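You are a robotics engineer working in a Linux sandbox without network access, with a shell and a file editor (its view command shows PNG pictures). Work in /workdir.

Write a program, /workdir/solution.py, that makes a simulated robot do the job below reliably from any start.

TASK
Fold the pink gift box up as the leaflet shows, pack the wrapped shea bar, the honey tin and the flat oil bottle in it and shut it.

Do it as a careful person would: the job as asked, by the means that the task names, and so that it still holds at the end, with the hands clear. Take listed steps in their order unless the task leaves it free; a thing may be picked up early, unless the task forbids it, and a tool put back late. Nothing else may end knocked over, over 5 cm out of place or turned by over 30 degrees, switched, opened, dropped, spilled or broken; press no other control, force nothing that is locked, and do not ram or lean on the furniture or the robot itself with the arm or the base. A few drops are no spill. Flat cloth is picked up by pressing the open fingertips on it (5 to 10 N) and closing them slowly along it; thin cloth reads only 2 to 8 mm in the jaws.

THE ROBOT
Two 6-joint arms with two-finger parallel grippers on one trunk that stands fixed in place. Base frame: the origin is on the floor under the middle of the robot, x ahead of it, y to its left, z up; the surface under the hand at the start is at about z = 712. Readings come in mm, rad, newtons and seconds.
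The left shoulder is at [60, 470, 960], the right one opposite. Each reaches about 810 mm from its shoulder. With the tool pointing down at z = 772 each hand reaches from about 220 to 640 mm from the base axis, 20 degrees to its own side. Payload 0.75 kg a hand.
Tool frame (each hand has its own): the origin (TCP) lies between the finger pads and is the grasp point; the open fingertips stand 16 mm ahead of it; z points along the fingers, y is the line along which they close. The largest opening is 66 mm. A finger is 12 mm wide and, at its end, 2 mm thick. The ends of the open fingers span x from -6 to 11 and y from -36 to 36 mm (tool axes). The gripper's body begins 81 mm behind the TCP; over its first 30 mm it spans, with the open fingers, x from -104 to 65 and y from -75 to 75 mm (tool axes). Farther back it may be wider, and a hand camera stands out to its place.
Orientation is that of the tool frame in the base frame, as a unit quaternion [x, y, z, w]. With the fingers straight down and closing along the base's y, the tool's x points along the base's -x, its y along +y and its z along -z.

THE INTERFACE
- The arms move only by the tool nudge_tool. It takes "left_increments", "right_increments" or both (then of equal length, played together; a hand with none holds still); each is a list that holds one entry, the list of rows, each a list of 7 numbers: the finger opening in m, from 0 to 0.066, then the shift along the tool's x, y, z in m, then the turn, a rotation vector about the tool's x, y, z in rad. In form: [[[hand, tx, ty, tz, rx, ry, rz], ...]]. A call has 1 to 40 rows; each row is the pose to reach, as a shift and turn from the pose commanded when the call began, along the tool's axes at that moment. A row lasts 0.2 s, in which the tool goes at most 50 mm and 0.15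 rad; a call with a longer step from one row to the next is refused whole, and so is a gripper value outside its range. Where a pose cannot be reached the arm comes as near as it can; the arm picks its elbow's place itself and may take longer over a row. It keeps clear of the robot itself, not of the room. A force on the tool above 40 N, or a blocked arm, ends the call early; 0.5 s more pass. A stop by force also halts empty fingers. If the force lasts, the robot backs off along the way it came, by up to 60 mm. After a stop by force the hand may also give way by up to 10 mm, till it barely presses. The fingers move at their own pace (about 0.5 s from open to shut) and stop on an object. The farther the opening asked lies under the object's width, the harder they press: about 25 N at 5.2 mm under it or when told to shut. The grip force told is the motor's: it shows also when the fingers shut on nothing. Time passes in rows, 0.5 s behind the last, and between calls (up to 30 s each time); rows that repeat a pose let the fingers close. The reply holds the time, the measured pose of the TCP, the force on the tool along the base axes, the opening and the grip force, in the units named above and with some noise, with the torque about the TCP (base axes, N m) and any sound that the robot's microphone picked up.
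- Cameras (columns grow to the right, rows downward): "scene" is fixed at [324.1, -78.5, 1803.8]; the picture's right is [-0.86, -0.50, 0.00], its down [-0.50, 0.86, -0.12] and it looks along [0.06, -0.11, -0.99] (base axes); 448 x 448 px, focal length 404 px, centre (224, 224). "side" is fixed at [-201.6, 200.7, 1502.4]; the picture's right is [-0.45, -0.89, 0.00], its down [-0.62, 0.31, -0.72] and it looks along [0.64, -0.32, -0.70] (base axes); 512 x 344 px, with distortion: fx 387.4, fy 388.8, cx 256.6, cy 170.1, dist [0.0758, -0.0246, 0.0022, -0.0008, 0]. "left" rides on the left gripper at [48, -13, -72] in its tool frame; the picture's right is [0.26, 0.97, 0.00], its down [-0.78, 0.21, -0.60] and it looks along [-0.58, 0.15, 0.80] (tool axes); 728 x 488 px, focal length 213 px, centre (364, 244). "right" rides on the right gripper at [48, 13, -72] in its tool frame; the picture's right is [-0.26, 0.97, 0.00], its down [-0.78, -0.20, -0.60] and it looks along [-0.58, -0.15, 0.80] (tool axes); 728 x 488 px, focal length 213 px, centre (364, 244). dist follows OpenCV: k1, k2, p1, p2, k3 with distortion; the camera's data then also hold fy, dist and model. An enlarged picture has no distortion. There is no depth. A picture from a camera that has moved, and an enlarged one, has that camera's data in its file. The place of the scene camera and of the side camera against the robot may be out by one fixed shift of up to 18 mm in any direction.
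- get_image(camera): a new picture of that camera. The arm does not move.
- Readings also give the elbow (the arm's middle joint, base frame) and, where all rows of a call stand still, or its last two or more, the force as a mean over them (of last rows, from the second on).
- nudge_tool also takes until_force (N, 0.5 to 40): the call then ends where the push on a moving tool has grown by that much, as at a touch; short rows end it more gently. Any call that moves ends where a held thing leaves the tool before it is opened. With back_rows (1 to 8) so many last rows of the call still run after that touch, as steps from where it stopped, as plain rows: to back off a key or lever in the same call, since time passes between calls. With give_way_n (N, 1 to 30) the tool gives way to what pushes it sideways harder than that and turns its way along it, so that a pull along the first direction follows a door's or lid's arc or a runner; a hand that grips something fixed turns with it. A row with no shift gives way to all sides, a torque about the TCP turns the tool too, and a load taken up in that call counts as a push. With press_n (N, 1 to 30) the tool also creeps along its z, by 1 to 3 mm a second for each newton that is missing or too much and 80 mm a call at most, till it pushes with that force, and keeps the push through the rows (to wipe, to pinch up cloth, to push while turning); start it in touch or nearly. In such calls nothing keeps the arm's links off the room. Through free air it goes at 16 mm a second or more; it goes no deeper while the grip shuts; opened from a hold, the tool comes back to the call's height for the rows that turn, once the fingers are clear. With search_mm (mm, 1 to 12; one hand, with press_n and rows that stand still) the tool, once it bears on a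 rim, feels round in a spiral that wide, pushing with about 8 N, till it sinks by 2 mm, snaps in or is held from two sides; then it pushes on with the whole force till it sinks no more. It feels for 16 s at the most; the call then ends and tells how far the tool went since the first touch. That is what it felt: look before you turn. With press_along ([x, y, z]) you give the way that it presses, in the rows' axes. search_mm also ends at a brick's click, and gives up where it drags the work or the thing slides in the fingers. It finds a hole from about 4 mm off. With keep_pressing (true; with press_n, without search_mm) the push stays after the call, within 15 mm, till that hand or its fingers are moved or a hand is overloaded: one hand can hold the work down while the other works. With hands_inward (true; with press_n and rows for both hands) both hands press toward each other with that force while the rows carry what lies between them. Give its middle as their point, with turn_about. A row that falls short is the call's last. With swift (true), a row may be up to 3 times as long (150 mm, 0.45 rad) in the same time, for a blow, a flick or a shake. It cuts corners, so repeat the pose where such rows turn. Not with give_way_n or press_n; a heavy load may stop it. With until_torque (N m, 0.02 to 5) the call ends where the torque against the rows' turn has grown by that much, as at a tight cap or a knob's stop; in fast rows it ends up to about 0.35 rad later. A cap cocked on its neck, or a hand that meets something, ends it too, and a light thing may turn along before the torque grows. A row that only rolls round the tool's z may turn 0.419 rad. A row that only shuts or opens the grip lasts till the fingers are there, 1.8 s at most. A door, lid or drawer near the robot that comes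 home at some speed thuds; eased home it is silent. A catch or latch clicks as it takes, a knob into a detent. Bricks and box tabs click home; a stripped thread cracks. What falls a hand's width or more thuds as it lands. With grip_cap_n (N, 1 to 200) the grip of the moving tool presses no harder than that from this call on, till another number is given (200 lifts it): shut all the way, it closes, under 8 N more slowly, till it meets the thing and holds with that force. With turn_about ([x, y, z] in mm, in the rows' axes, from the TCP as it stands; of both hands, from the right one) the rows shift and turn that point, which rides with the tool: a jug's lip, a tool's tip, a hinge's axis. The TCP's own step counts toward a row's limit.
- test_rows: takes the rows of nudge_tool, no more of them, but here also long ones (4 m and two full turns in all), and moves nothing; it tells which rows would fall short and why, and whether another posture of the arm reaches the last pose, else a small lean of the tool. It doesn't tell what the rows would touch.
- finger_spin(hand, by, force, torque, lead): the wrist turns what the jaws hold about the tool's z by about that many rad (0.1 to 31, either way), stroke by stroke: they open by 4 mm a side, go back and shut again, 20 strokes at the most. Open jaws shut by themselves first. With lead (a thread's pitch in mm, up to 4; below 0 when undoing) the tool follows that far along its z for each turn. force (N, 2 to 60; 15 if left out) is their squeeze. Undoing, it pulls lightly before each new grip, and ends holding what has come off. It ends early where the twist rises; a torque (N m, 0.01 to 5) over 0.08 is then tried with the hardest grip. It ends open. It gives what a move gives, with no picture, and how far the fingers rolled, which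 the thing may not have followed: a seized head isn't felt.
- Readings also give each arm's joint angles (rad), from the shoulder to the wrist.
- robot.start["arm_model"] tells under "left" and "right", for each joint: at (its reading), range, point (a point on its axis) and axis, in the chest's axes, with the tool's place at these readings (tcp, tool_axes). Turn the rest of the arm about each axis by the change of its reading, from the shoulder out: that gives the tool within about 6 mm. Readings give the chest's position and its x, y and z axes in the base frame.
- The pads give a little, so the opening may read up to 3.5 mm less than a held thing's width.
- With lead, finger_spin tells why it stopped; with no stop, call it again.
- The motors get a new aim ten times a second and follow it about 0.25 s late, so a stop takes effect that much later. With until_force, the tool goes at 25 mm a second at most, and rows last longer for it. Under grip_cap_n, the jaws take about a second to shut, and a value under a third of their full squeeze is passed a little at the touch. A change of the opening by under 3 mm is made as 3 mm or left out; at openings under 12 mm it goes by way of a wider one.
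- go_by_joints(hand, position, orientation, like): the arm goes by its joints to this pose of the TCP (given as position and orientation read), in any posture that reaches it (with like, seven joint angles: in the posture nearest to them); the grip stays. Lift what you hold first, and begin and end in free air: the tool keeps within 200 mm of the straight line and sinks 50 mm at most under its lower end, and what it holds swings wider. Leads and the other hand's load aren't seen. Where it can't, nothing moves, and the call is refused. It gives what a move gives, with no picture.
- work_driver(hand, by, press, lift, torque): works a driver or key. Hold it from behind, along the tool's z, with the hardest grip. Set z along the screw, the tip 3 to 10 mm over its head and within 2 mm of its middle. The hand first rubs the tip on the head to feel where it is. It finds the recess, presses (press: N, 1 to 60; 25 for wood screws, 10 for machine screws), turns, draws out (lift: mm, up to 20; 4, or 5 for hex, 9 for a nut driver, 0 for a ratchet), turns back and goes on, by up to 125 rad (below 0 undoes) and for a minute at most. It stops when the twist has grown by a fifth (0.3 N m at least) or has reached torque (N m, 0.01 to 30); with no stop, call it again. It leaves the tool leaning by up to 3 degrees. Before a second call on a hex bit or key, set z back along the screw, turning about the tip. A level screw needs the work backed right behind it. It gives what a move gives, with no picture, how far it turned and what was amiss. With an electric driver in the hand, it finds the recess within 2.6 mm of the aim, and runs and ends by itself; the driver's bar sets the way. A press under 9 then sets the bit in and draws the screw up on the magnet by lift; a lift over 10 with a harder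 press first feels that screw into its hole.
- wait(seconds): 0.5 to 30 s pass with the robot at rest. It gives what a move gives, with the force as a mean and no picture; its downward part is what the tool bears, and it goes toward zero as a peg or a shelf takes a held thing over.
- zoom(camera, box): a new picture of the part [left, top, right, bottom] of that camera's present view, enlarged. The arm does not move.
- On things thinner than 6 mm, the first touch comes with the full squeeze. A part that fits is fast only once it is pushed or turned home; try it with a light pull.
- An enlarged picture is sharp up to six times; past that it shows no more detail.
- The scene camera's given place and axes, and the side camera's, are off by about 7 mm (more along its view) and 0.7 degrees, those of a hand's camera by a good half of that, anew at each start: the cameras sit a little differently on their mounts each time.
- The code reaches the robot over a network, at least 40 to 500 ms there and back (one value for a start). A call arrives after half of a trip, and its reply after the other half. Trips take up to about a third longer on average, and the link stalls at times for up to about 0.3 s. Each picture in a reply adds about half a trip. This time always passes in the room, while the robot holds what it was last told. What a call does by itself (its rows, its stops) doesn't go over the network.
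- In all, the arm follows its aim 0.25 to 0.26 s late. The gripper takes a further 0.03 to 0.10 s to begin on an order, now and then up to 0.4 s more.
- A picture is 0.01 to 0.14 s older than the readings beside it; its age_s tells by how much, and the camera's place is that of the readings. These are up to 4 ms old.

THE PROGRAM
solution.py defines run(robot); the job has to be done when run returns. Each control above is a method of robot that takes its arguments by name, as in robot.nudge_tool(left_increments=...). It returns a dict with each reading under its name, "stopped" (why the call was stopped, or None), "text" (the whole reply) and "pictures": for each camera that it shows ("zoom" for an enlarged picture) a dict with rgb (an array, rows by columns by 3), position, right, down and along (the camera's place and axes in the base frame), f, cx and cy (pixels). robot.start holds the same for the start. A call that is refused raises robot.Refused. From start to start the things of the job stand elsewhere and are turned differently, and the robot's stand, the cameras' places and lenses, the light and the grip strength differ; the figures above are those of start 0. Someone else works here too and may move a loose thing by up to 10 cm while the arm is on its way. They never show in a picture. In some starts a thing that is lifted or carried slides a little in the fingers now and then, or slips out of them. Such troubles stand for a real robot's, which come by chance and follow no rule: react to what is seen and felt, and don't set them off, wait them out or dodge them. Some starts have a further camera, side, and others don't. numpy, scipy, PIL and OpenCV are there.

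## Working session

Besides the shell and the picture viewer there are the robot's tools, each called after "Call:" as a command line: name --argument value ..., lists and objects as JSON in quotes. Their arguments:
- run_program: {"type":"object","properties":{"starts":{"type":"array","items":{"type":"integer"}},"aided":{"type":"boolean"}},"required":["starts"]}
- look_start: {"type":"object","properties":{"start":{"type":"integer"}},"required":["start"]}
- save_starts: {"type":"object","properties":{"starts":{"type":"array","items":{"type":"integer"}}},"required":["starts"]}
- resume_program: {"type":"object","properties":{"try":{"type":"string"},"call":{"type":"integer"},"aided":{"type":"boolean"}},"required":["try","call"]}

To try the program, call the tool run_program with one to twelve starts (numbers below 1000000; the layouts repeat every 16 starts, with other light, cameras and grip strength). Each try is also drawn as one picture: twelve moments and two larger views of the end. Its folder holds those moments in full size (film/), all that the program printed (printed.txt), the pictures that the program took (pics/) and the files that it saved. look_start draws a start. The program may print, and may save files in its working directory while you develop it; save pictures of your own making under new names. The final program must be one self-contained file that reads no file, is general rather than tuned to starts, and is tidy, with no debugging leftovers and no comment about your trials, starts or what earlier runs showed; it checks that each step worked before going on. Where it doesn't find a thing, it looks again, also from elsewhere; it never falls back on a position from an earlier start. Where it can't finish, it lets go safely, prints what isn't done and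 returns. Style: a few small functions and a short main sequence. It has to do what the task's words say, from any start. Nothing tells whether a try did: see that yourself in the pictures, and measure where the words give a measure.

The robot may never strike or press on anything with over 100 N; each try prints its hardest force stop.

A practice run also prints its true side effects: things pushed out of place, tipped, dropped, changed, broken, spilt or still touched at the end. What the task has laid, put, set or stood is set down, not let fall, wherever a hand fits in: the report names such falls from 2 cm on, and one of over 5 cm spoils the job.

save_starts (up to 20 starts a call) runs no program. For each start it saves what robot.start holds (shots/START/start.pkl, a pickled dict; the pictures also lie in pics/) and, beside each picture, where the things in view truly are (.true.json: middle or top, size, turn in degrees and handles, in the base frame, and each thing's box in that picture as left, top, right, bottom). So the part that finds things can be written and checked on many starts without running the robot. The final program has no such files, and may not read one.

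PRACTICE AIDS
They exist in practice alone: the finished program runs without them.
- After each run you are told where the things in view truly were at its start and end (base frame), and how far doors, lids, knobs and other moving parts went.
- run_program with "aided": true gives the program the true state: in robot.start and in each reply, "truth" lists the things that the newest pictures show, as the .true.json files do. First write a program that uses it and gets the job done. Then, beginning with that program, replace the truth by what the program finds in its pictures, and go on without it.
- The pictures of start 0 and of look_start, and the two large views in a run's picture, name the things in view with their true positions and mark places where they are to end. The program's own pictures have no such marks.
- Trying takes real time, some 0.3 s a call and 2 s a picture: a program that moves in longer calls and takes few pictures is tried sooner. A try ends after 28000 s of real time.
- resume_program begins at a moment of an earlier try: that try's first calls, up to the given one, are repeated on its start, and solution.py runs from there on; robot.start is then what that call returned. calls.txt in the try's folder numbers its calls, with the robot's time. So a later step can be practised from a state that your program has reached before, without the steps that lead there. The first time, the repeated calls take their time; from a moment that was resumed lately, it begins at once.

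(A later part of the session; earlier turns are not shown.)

Call:
run_program --starts '[64,80,39,53,66,76]' --aided true

```text
start 64: the program ran to its end; ended at 2675 s after 968 calls; force stops 0; side effects: none; picture: runs/087_start64/film.png
truly, at the start (base frame, mm): pink gift box middle [268.0, -178.0, 713.0], turned -177.0 degrees; wrapped shea bar middle [585.0, -80.0, 722.0], turned 46.0 degrees; pink gift box inside top [268.0, -179.0, 715.0], turned -177.0 degrees; honey tin middle [344.0, 89.0, 722.0], turned 95.0 degrees; flat oil bottle middle [454.0, 18.0, 721.0], turned 121.0 degrees; blue dish middle [346.0, 220.0, 719.0], turned 0.0 degrees; pink gift box left front ear middle [374.0, -75.0, 713.0], turned to -0.0 degrees (shut 90.0, open 0.0); pink gift box left side middle [379.0, -172.0, 713.0], turned to 0.0 degrees (shut 90.0, open 0.0); pink gift box inner wall middle [261.0, -28.0, 713.0], turned to 0.0 degrees (shut 90.0, open 0.0); pink gift box left back ear middle [383.0, -268.0, 713.0], turned to 0.0 degrees (shut 90.0, open 0.0); pink gift box wall top middle [262.0, -55.0, 713.0], turned to -0.0 degrees (shut 90.0, open 0.0); pink gift box back wall middle [273.0, -273.0, 713.0], turned to -0.0 degrees (shut 90.0, open 0.0); white bowl middle [406.0, 350.0, 744.0], turned 0.0 degrees; pink gift box front wall middle [264.0, -82.0, 713.0], turned to -0.0 degrees (shut 90.0, open 0.0); pink gift box left lid wing middle [377.0, -362.0, 713.0], turned to 0.0 degrees (shut 90.0, open 0.0); beeswax candle middle [246.0, 335.0, 732.0], turned 0.0 degrees
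truly, at the end (base frame, mm): pink gift box middle [348.0, -7.0, 713.0], turned 174.0 degrees; wrapped shea bar middle [303.0, -26.0, 725.0], turned -96.0 degrees; pink gift box inside top [348.0, -8.0, 715.0], turned 174.0 degrees; honey tin middle [346.0, 23.0, 725.0], turned 149.0 degrees; flat oil bottle middle [399.0, -31.0, 724.0], turned -3.0 degrees; beeswax candle middle [246.0, 335.0, 732.0], turned 0.0 degrees; red candle cup middle [246.0, 415.0, 727.0], turned 0.0 degrees; white bowl middle [406.0, 350.0, 744.0], turned 0.0 degrees; copper spoon middle [246.0, 558.0, 720.0], turned 90.0 degrees; warmer base middle [396.0, 540.0, 722.0], turned -90.0 degrees; blue dish middle [346.0, 220.0, 719.0], turned 0.0 degrees; leaflet middle [441.0, -645.0, 845.0], turned -164.0 degrees; pink gift box back wall middle [340.0, -79.0, 738.0], turned to 87.1 degrees (shut 90.0, open 0.0); pink gift box right back ear middle [281.0, -68.0, 738.0], turned to 89.4 degrees (shut 90.0, open 0.0); pink gift box wall top middle [356.0, 61.0, 762.0], turned to 85.4 degrees (shut 90.0, open 0.0); pink gift box left back ear middle [400.0, -82.0, 738.0], turned to 89.4 degrees (shut 90.0, open 0.0)
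truly, parts that move: pink gift box left front ear turns from 90 (shut) to 0 (open) degrees: -0 at the start, -12.5 to 135 on the way, 89.6 at the end; pink gift box left side turns from 90 (shut) to 0 (open) degrees: 0 at the start, 0 to 141.6 on the way, 89.2 at the end; pink gift box inner wall turns from 90 (shut) to 0 (open) degrees: 0 at the start, 0 to 131.8 on the way, 93.7 at the end; pink gift box left back ear turns from 90 (shut) to 0 (open) degrees: 0 at the start, -12.6 to 134.9 on the way, 89.4 at the end; pink gift box wall top turns from 90 (shut) to 0 (open) degrees: -0 at the start, -0.3 to 88.8 on the way, 85.4 at the end; pink gift box back wall turns from 90 (shut) to 0 (open) degrees: -0 at the start, -0.8 to 90.5 on the way, 87.1 at the end; pink gift box front wall turns from 90 (shut) to 0 (open) degrees: -0 at the start, -0.3 to 90.6 on the way, 89.4 at the end; pink gift box left lid wing turns from 90 (shut) to 0 (open) degrees: 0 at the start, 0 to 162.9 on the way, 89.9 at the end

start 80: the program ran to its end; ended at 2439 s after 914 calls; force stops 0; side effects: none; picture: runs/087_start80/film.png
truly, at the start (base frame, mm): pink gift box middle [268.0, -178.0, 713.0], turned -177.0 degrees; wrapped shea bar middle [585.0, -80.0, 722.0], turned 46.0 degrees; pink gift box inside top [268.0, -179.0, 715.0], turned -177.0 degrees; honey tin middle [344.0, 89.0, 722.0], turned 95.0 degrees; flat oil bottle middle [454.0, 18.0, 721.0], turned 121.0 degrees; pink gift box inner wall middle [261.0, -28.0, 713.0], turned to 0.0 degrees (shut 90.0, open 0.0); pink gift box left front ear middle [374.0, -75.0, 713.0], turned to -0.0 degrees (shut 90.0, open 0.0); pink gift box wall top middle [262.0, -55.0, 713.0],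 turned to -0.0 degrees (shut 90.0, open 0.0); blue dish middle [346.0, 220.0, 719.0], turned 0.0 degrees; pink gift box front wall middle [264.0, -82.0, 713.0], turned to -0.0 degrees (shut 90.0, open 0.0); pink gift box left side middle [379.0, -172.0, 713.0], turned to 0.0 degrees (shut 90.0, open 0.0); pink gift box left back ear middle [383.0, -268.0, 713.0], turned to 0.0 degrees (shut 90.0, open 0.0); pink gift box back wall middle [273.0, -273.0, 713.0], turned to -0.0 degrees (shut 90.0, open 0.0); pink gift box right front ear middle [153.0, -86.0, 713.0], turned to -0.0 degrees (shut 90.0, open 0.0); pink gift box left lid wing middle [377.0, -362.0, 713.0], turned to 0.0 degrees (shut 90.0, open 0.0); pink gift box lid middle [277.0, -364.0, 713.0], turned to -0.0 degrees (shut 90.0, open 0.0)
truly, at the end (base frame, mm): pink gift box middle [375.0, -14.0, 713.0], turned 178.0 degrees; wrapped shea bar middle [334.0, -34.0, 725.0], turned -93.0 degrees; pink gift box inside top [375.0, -15.0, 715.0], turned 178.0 degrees; honey tin middle [374.0, 15.0, 725.0], turned 152.0 degrees; flat oil bottle middle [418.0, -36.0, 724.0], turned -2.0 degrees; beeswax candle middle [246.0, 335.0, 732.0], turned 0.0 degrees; red candle cup middle [246.0, 415.0, 727.0], turned 0.0 degrees; white bowl middle [406.0, 350.0, 744.0], turned 0.0 degrees; copper spoon middle [246.0, 558.0, 720.0], turned 90.0 degrees; warmer base middle [396.0, 540.0, 722.0], turned -90.0 degrees; blue dish middle [346.0, 220.0, 719.0], turned 0.0 degrees; leaflet middle [441.0, -645.0, 845.0], turned -164.0 degrees; pink gift box right back ear middle [312.0, -80.0, 738.0], turned to 89.4 degrees (shut 90.0, open 0.0); pink gift box back wall middle [372.0, -86.0, 738.0], turned to 87.4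 degrees (shut 90.0, open 0.0); pink gift box wall top middle [377.0, 55.0, 762.0], turned to 86.3 degrees (shut 90.0, open 0.0)
truly, parts that move: pink gift box inner wall turns from 90 (shut) to 0 (open) degrees: 0 at the start, 0 to 126 on the way, 92.8 at the end; pink gift box left front ear turns from 90 (shut) to 0 (open) degrees: -0 at the start, -14.2 to 134.8 on the way, 89.6 at the end; pink gift box wall top turns from 90 (shut) to 0 (open) degrees: -0 at the start, -0.3 to 89.4 on the way, 86.3 at the end; pink gift box front wall turns from 90 (shut) to 0 (open) degrees: -0 at the start, -0.2 to 90.5 on the way, 89.4 at the end; pink gift box left side turns from 90 (shut) to 0 (open) degrees: 0 at the start, 0 to 141.4 on the way, 89.3 at the end; pink gift box left back ear turns from 90 (shut) to 0 (open) degrees: 0 at the start, -14.2 to 135 on the way, 89.4 at the end; pink gift box back wall turns from 90 (shut) to 0 (open) degrees: -0 at the start, -0.7 to 90.5 on the way, 87.4 at the end; pink gift box right front ear turns from 90 (shut) to 0 (open) degrees: -0 at the start, -23.8 to 134.6 on the way, 89.6 at the end

start 39: the program ran to its end; ended at 2021 s after 859 calls; force stops 0; side effects: none; picture: runs/087_start39/film.png
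truly, at the start (base frame, mm): pink gift box middle [376.0, -154.0, 713.0], turned 150.0 degrees; wrapped shea bar middle [459.0, 73.0, 722.0], turned -83.0 degrees; pink gift box inside top [376.0, -156.0, 715.0], turned 150.0 degrees; honey tin middle [310.0, 98.0, 722.0], turned -124.0 degrees; flat oil bottle middle [548.0, 136.0, 721.0], turned 79.0 degrees; pink gift box front wall middle [425.0, -72.0, 713.0], turned to -0.0 degrees (shut 90.0, open 0.0); pink gift box back wall middle [328.0, -237.0, 713.0], turned to -0.0 degrees (shut 90.0, open 0.0); pink gift box left side middle [472.0, -210.0, 713.0], turned to 0.0 degrees (shut 90.0, open 0.0); pink gift box right side middle [281.0, -99.0, 713.0], turned to 0.0 degrees (shut 90.0, open 0.0); pink gift box wall top middle [438.0, -48.0, 713.0], turned to -0.0 degrees (shut 90.0, open 0.0); pink gift box left front ear middle [521.0, -126.0, 713.0], turned to -0.0 degrees (shut 90.0, open 0.0); pink gift box left back ear middle [424.0, -292.0, 713.0], turned to 0.0 degrees (shut 90.0, open 0.0); pink gift box inner wall middle [452.0, -25.0, 713.0], turned to 0.0 degrees (shut 90.0, open 0.0); pink gift box right front ear middle [330.0, -15.0, 713.0], turned to -0.0 degrees (shut 90.0, open 0.0); pink gift box right back ear middle [233.0, -181.0, 713.0], turned to 0.0 degrees (shut 90.0, open 0.0); blue dish middle [346.0, 220.0, 719.0], turned 0.0 degrees
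truly, at the end (base frame, mm): pink gift box middle [372.0, -15.0, 713.0], turned 176.0 degrees; wrapped shea bar middle [331.0, -42.0, 725.0], turned -91.0 degrees; pink gift box inside top [372.0, -17.0, 715.0], turned 176.0 degrees; honey tin middle [370.0, 13.0, 725.0], turned 27.0 degrees; flat oil bottle middle [410.0, -43.0, 724.0], turned -4.0 degrees; beeswax candle middle [246.0, 335.0, 732.0], turned 0.0 degrees; red candle cup middle [246.0, 415.0, 727.0], turned 0.0 degrees; white bowl middle [406.0, 350.0, 744.0], turned 0.0 degrees; copper spoon middle [246.0, 558.0, 720.0], turned 90.0 degrees; warmer base middle [396.0, 540.0, 722.0], turned -90.0 degrees; blue dish middle [346.0, 220.0, 719.0], turned 0.0 degrees; leaflet middle [422.0, -653.0, 845.0], turned -169.0 degrees; pink gift box right back ear middle [308.0, -79.0, 738.0], turned to 89.4 degrees (shut 90.0, open 0.0); pink gift box back wall middle [367.0, -88.0, 738.0], turned to 87.2 degrees (shut 90.0, open 0.0); pink gift box right front ear middle [320.0, 57.0, 738.0], turned to 89.6 degrees (shut 90.0, open 0.0); pink gift box wall top middle [377.0, 53.0, 762.0], turned to 87.3 degrees (shut 90.0, open 0.0)
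truly, parts that move: pink gift box front wall turns from 90 (shut) to 0 (open) degrees: -0 at the start, -0.4 to 90.5 on the way, 89.4 at the end; pink gift box back wall turns from 90 (shut) to 0 (open) degrees: -0 at the start, -1.3 to 90.5 on the way, 87.2 at the end; pink gift box left side turns from 90 (shut) to 0 (open) degrees: 0 at the start, 0 to 141.5 on the way, 89.2 at the end; pink gift box right side turns from 90 (shut) to 0 (open) degrees: 0 at the start, 0 to 145.9 on the way, 89.2 at the end; pink gift box wall top turns from 90 (shut) to 0 (open) degrees: -0 at the start, -0.3 to 90.3 on the way, 87.3 at the end; pink gift box left front ear turns from 90 (shut) to 0 (open) degrees: -0 at the start, -14.5 to 135.7 on the way, 89.6 at the end; pink gift box left back ear turns from 90 (shut) to 0 (open) degrees: 0 at the start, -14.4 to 134.9 on the way, 89.4 at the end; pink gift box inner wall turns from 90 (shut) to 0 (open) degrees: 0 at the start, 0 to 126.2 on the way, 91.8 at the end

start 53: the program ran to its end; ended at 2106 s after 888 calls; force stops 0; side effects: none; picture: runs/087_start53/film.png
truly, at the start (base frame, mm): pink gift box middle [469.0, -172.0, 713.0], turned -174.0 degrees; wrapped shea bar middle [427.0, 109.0, 722.0], turned 54.0 degrees; pink gift box inside top [469.0, -173.0, 715.0], turned -174.0 degrees; honey tin middle [339.0, 54.0, 722.0], turned -173.0 degrees; flat oil bottle middle [513.0, 140.0, 721.0], turned 146.0 degrees; pink gift box right side middle [359.0, -183.0, 713.0], turned to 0.0 degrees (shut 90.0, open 0.0); pink gift box right back ear middle [369.0, -278.0, 713.0], turned to 0.0 degrees (shut 90.0, open 0.0); pink gift box right front ear middle [349.0, -87.0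, 713.0], turned to -0.0 degrees (shut 90.0, open 0.0); pink gift box back wall middle [479.0, -267.0, 713.0], turned to -0.0 degrees (shut 90.0, open 0.0); pink gift box front wall middle [459.0, -77.0, 713.0], turned to -0.0 degrees (shut 90.0, open 0.0); pink gift box right lid wing middle [389.0, -371.0, 713.0], turned to 0.0 degrees (shut 90.0, open 0.0); pink gift box wall top middle [456.0, -49.0, 713.0], turned to -0.0 degrees (shut 90.0, open 0.0); blue dish middle [346.0, 270.0, 719.0], turned 0.0 degrees; pink gift box inner wall middle [453.0, -23.0, 713.0], turned to 0.0 degrees (shut 90.0, open 0.0); pink gift box lid middle [489.0, -357.0, 713.0], turned to -0.0 degrees (shut 90.0, open 0.0); pink gift box left side middle [579.0, -160.0, 713.0], turned to 0.0 degrees (shut 90.0, open 0.0)
truly, at the end (base frame, mm): pink gift box middle [380.0, -10.0, 713.0], turned 177.0 degrees; wrapped shea bar middle [336.0, -32.0, 725.0], turned 89.0 degrees; pink gift box inside top [380.0, -12.0, 715.0], turned 177.0 degrees; honey tin middle [377.0, 19.0, 725.0], turned -81.0 degrees; flat oil bottle middle [419.0, -36.0, 724.0], turned 177.0 degrees; beeswax candle middle [246.0, 385.0, 732.0], turned 0.0 degrees; red candle cup middle [246.0, 465.0, 727.0], turned 0.0 degrees; white bowl middle [406.0, 400.0, 744.0], turned 0.0 degrees; blue dish middle [346.0, 270.0, 719.0], turned 0.0 degrees; copper spoon middle [246.0, 608.0, 720.0], turned 90.0 degrees; warmer base middle [396.0, 590.0, 722.0], turned -90.0 degrees; leaflet middle [547.0, -614.0, 845.0], turned -171.0 degrees; pink gift box right back ear middle [317.0, -76.0, 738.0], turned to 89.4 degrees (shut 90.0, open 0.0); pink gift box back wall middle [376.0, -83.0, 738.0], turned to 87.2 degrees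 (shut 90.0, open 0.0); pink gift box right front ear middle [325.0, 61.0, 738.0], turned to 89.6 degrees (shut 90.0, open 0.0); pink gift box wall top middle [383.0, 58.0, 762.0], turned to 86.2 degrees (shut 90.0, open 0.0)
truly, parts that move: pink gift box right side turns from 90 (shut) to 0 (open) degrees: 0 at the start, 0 to 146.5 on the way, 89.2 at the end; pink gift box right back ear turns from 90 (shut) to 0 (open) degrees: 0 at the start, -27.9 to 134.5 on the way, 89.4 at the end; pink gift box right front ear turns from 90 (shut) to 0 (open) degrees: -0 at the start, -27.9 to 134.7 on the way, 89.6 at the end; pink gift box back wall turns from 90 (shut) to 0 (open) degrees: -0 at the start, -3.9 to 90.5 on the way, 87.2 at the end; pink gift box front wall turns from 90 (shut) to 0 (open) degrees: -0 at the start, -0.1 to 90.5 on the way, 89.4 at the end; pink gift box right lid wing turns from 90 (shut) to 0 (open) degrees: 0 at the start, 0 to 160.7 on the way, 88.5 at the end; pink gift box wall top turns from 90 (shut) to 0 (open) degrees: -0 at the start, -0.3 to 89.1 on the way, 86.2 at the end; pink gift box inner wall turns from 90 (shut) to 0 (open) degrees: 0 at the start, 0 to 127.9 on the way, 93 at the end

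start 66: the program ran to its end; ended at 2284 s after 947 calls; force stops 0; side effects: none; picture: runs/087_start66/film.png
truly, at the start (base frame, mm): pink gift box middle [463.0, -35.0, 713.0], turned -170.0 degrees; wrapped shea bar middle [518.0, 186.0, 722.0], turned 138.0 degrees; pink gift box inside top [463.0, -36.0, 715.0], turned -170.0 degrees; honey tin middle [280.0, 159.0, 722.0], turned 118.0 degrees; flat oil bottle middle [364.0, 183.0, 721.0], turned -158.0 degrees; pink gift box right side middle [354.0, -53.0, 713.0], turned to 0.0 degrees (shut 90.0, open 0.0); pink gift box right front ear middle [338.0, 43.0, 713.0], turned to -0.0 degrees (shut 90.0, open 0.0); pink gift box right back ear middle [370.0, -147.0, 713.0], turned to 0.0 degrees (shut 90.0, open 0.0); blue dish middle [396.0, 370.0, 719.0], turned 0.0 degrees; pink gift box front wall middle [447.0, 60.0, 713.0], turned to -0.0 degrees (shut 90.0, open 0.0); pink gift box inner wall middle [438.0, 113.0, 713.0], turned to 0.0 degrees (shut 90.0, open 0.0); pink gift box back wall middle [479.0, -129.0, 713.0], turned to -0.0 degrees (shut 90.0, open 0.0); pink gift box wall top middle [442.0, 87.0, 713.0], turned to -0.0 degrees (shut 90.0, open 0.0); pink gift box right lid wing middle [396.0, -238.0, 713.0], turned to 0.0 degrees (shut 90.0, open 0.0); beeswax candle middle [296.0, 485.0, 732.0], turned 0.0 degrees; white bowl middle [456.0, 500.0, 744.0], turned 0.0 degrees
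truly, at the end (base frame, mm): pink gift box middle [385.0, -9.0, 713.0], turned 177.0 degrees; wrapped shea bar middle [340.0, -35.0, 725.0], turned -92.0 degrees; pink gift box inside top [385.0, -10.0, 715.0], turned 177.0 degrees; honey tin middle [383.0, 23.0, 725.0], turned 177.0 degrees; flat oil bottle middle [426.0, -34.0, 724.0], turned -2.0 degrees; beeswax candle middle [296.0, 485.0, 732.0], turned 0.0 degrees; blue dish middle [396.0, 370.0, 719.0], turned 0.0 degrees; white bowl middle [456.0, 500.0, 744.0], turned 0.0 degrees; leaflet middle [613.0, -465.0, 845.0], turned -156.0 degrees; pink gift box right back ear middle [322.0, -74.0, 738.0], turned to 89.4 degrees (shut 90.0, open 0.0); pink gift box back wall middle [381.0, -81.0, 738.0], turned to 87.2 degrees (shut 90.0, open 0.0); pink gift box right front ear middle [330.0, 62.0, 738.0], turned to 89.6 degrees (shut 90.0, open 0.0); pink gift box wall top middle [388.0, 60.0, 762.0], turned to 85.8 degrees (shut 90.0, open 0.0)
truly, parts that move: pink gift box right side turns from 90 (shut) to 0 (open) degrees: 0 at the start, 0 to 144.8 on the way, 89.2 at the end; pink gift box right front ear turns from 90 (shut) to 0 (open) degrees: -0 at the start, -23.9 to 135.1 on the way, 89.6 at the end; pink gift box right back ear turns from 90 (shut) to 0 (open) degrees: 0 at the start, -23.9 to 134.6 on the way, 89.4 at the end; pink gift box front wall turns from 90 (shut) to 0 (open) degrees: -0 at the start, -0.4 to 90.6 on the way, 89.4 at the end; pink gift box inner wall turns from 90 (shut) to 0 (open) degrees: 0 at the start, 0 to 129.6 on the way, 93.3 at the end; pink gift box back wall turns from 90 (shut) to 0 (open) degrees: -0 at the start, -2.4 to 90.6 on the way, 87.2 at the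 end; pink gift box wall top turns from 90 (shut) to 0 (open) degrees: -0 at the start, -0.3 to 88.7 on the way, 85.8 at the end; pink gift box right lid wing turns from 90 (shut) to 0 (open) degrees: 0 at the start, 0 to 160.9 on the way, 88.5 at the end

start 76: the program ran to its end; ended at 1987 s after 879 calls; force stops 0; side effects: none; picture: runs/087_start76/film.png
truly, at the start (base frame, mm): pink gift box middle [285.0, -49.0, 713.0], turned 142.0 degrees; wrapped shea bar middle [629.0, 103.0, 722.0], turned 57.0 degrees; pink gift box inside top [284.0, -51.0, 715.0], turned 142.0 degrees; honey tin middle [326.0, 203.0, 722.0], turned -168.0 degrees; flat oil bottle middle [518.0, 197.0, 721.0], turned -112.0 degrees; pink gift box left side middle [372.0, -118.0, 713.0], turned to -0.0 degrees (shut 90.0, open 0.0); pink gift box left front ear middle [433.0, -41.0, 713.0], turned to -0.0 degrees (shut 90.0, open 0.0); pink gift box left back ear middle [313.0, -193.0, 713.0], turned to 0.0 degrees (shut 90.0, open 0.0); pink gift box front wall middle [345.0, 26.0, 713.0], turned to -0.0 degrees (shut 90.0, open 0.0); pink gift box wall top middle [362.0, 47.0, 713.0], turned to -0.0 degrees (shut 90.0, open 0.0); pink gift box back wall middle [226.0, -124.0, 713.0], turned to -0.0 degrees (shut 90.0, open 0.0); pink gift box inner wall middle [379.0, 68.0, 713.0], turned to -0.0 degrees (shut 90.0, open 0.0); blue dish middle [346.0, 320.0, 719.0], turned 0.0 degrees; pink gift box right front ear middle [259.0, 96.0, 713.0], turned to -0.0 degrees (shut 90.0, open 0.0); pink gift box left lid wing middle [247.0, -260.0, 713.0], turned to 0.0 degrees (shut 90.0, open 0.0); pink gift box lid middle [170.0, -195.0, 713.0], turned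 to -0.0 degrees (shut 90.0, open 0.0)
truly, at the end (base frame, mm): pink gift box middle [384.0, -13.0, 713.0], turned 177.0 degrees; wrapped shea bar middle [340.0, -40.0, 725.0], turned 88.0 degrees; pink gift box inside top [384.0, -15.0, 715.0], turned 177.0 degrees; honey tin middle [381.0, 14.0, 725.0], turned -118.0 degrees; flat oil bottle middle [424.0, -40.0, 724.0], turned 176.0 degrees; beeswax candle middle [246.0, 435.0, 732.0], turned 0.0 degrees; red candle cup middle [246.0, 515.0, 727.0], turned 0.0 degrees; white bowl middle [406.0, 450.0, 744.0], turned 0.0 degrees; blue dish middle [346.0, 320.0, 719.0], turned 0.0 degrees; leaflet middle [560.0, -543.0, 845.0], turned -164.0 degrees; warmer base middle [396.0, 640.0, 722.0], turned -90.0 degrees; pink gift box right back ear middle [321.0, -78.0, 738.0], turned to 89.4 degrees (shut 90.0, open 0.0); pink gift box back wall middle [380.0, -86.0, 738.0], turned to 87.2 degrees (shut 90.0, open 0.0); pink gift box right front ear middle [330.0, 58.0, 738.0], turned to 89.6 degrees (shut 90.0, open 0.0); pink gift box wall top middle [388.0, 55.0, 762.0], turned to 85.7 degrees (shut 90.0, open 0.0)
truly, parts that move: pink gift box left side turns from 90 (shut) to 0 (open) degrees: -0 at the start, -0 to 143.5 on the way, 89.2 at the end; pink gift box left front ear turns from 90 (shut) to 0 (open) degrees: -0 at the start, -20.3 to 134.8 on the way, 89.6 at the end; pink gift box left back ear turns from 90 (shut) to 0 (open) degrees: 0 at the start, -20.3 to 134.7 on the way, 89.4 at the end; pink gift box front wall turns from 90 (shut) to 0 (open) degrees: -0 at the start, -0.6 to 90.6 on the way, 89.4 at the end; pink gift box wall top turns from 90 (shut) to 0 (open) degrees: -0 at the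 start, -0.3 to 88.7 on the way, 85.7 at the end; pink gift box back wall turns from 90 (shut) to 0 (open) degrees: -0 at the start, -1.1 to 90.5 on the way, 87.2 at the end; pink gift box inner wall turns from 90 (shut) to 0 (open) degrees: -0 at the start, -0 to 131.3 on the way, 93.4 at the end; pink gift box right front ear turns from 90 (shut) to 0 (open) degrees: -0 at the start, -24 to 134.9 on the way, 89.6 at the end
```

```bash
cd /workdir && ls && ls src && wc -l src/*.py && grep -E "Trouble|RAISED" runs/087_start64/log.txt; sed -n '/===== 8/,$p' runs/087_start64/log.txt | cut -c1-220 | head -120
```

```text
__pycache__
dev
pics
runs
shots
solution.py
src
start0
a_head.py
b_arm.py
c_box.py
d_sight.py
e_items.py
f_rig.py
g_look.py
h_carry.py
i_fold.py
z_main.py
  114 src/a_head.py
  159 src/b_arm.py
  110 src/c_box.py
  225 src/d_sight.py
   71 src/e_items.py
  148 src/f_rig.py
  104 src/g_look.py
  161 src/h_carry.py
  432 src/i_fold.py
   31 src/z_main.py
 1555 total
===== 8 pack call 808 2165s real 1225s (378 -9 713 y178 t0) LS=89 RS=89 LFE=90 RFE=90 LBE=85 RBE=85 FW=89 WT=86 IW=94 BW=43 FLAP=77 LW=90 RW=88
808 2185s find_items   tin s0.80 [500 183 722][ 3 -3] t0 bottle s0.86 [ 599 -154  721][ 2 -2] t0 bar s0.81 [585 -80 722][ 2 -2] t0
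814 2195s look left (381 -9 y178) err [ 3.5 -0.5] 0.0
816 2210s take right bar  bar s0.66 [585 -79 722][ 2 -3] t0 w39.3
821 2221s set_down right bar  bar s0.66 [537 -18 722] t0 w47.2
827 2236s find_items   tin s0.80 [500 183 722][ 3 -3] t0 bottle s0.87 [ 599 -154  721][ 2 -2] t0 bar s0.83 [537 -18 722][ 2 -3] t0
830 2245s look left (374 -8 y179) err [ 3.6 -0.9] -0.1
832 2261s take right bar  bar s0.66 [536 -17 722][ 3 -4] t0 w40.5
837 2273s set_down right bar  bar s0.66 [538 -99 722] t0 w47.2
843 2285s find_items   tin s0.80 [500 183 722][ 3 -3] t0 bottle s0.86 [ 599 -154  721][ 2 -2] t0 bar s0.83 [538 -99 722][ 2 -3] t0
846 2295s look left (374 -8 y179) err [ 3.7 -0.5] -0.3
848 2308s take right bar  bar s0.78 [538 -99 722][ 2 -3] t0 w39.3
853 2329s set_down right bar  bar s0.78 [330 -31 725] t0 w47.2
862 2349s find_items   tin s0.80 [500 183 722][ 3 -3] t0 bottle s0.86 [ 599 -154  721][ 2 -1] t0 bar s0.82 [330 -31 725][ 3 -2] t0
866 2359s look left (361 -9 y177) err [ 3.8 -1.2] -0.3
868 2372s take left bar  bar s0.80 [329 -32 725][ 4 -1] t0 w39.3
873 2386s set_down left bar  bar s0.80 [312 -30 725] t0 w47.2
881 2398s find_items   tin s0.79 [500 183 722][ 3 -3] t0 bottle s0.86 [ 599 -154  721][ 2 -1] t0 bar s0.79 [312 -30 725][ 3 -2] t0
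884 2408s look left (358 -8 y177) err [ 3.9 -0.4] -0.4
886 2424s take left tin  tin s0.86 [499 183 722][ 4 -3] t0 w49.6
891 2439s set_down left tin  tin s0.86 [352  21 725] t0 w58.6
899 2452s find_items   tin s0.76 [352  21 725][ 3 -2] t0 bottle s0.86 [ 599 -154  721][ 2 -1] t0 bar s0.79 [312 -30 725][ 3 -3] t0
902 2461s look left (358 -8 y177) err [ 3.7 -0.8] -0.4
904 2482s take right bottle  bottle s0.85 [ 601 -152  721][ 0 -3] t1 w36.3
910 2499s set_down right bottle  bottle s0.85 [399 -32 724] t0 w43.5
918 2513s find_items   tin s0.75 [346  22 725][ 3 -3] t0 bottle s0.73 [399 -32 724][ 4 -2] t0 bar s0.81 [303 -27 725][ 3 -2] t0
===== 9 shut_lid call 921 2513s real 1386s (348 -8 713 y173 t0) LS=89 RS=89 LFE=90 RFE=90 LBE=85 RBE=85 FW=89 WT=86 IW=94 BW=40 FLAP=77 LW=90 RW=88
921 2523s look right BW LID (351 -7 y173) err [3.3 0.3] 0.1 BW=38/40 LID=4/-0
926 2533s look left (352 -8 y173) err [ 4.2 -0.6] 0.2
931 2572s swing_lid  (348 -8 713 y174 t0) LS=89 RS=89 LFE=90 RFE=90 LBE=85 RBE=85 FW=89 WT=86 IW=94 BW=90 LID=47 FLAP=77 LW=90 RW=88
940 2591s tuck_flap  (348 -7 713 y174 t0) LS=89 RS=89 LFE=90 RFE=90 LBE=85 RBE=85 FW=89 WT=86 IW=94 BW=90 LID=77 FLAP=98 LW=90 RW=88
961 2664s look right BW LID (350 -8 y174) err [ 3.  -1.1] 0.0 BW=89/87 LID=89/90 RBE=83/89 LBE=83/89
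===== end call 968 2675s real 1470s (348 -7 713 y174 t0) LS=89 RS=89 LFE=90 RFE=90 LBE=89 RBE=89 FW=89 WT=85 IW=94 BW=87 LID=90 FLAP=89 LW=90 RW=88
```

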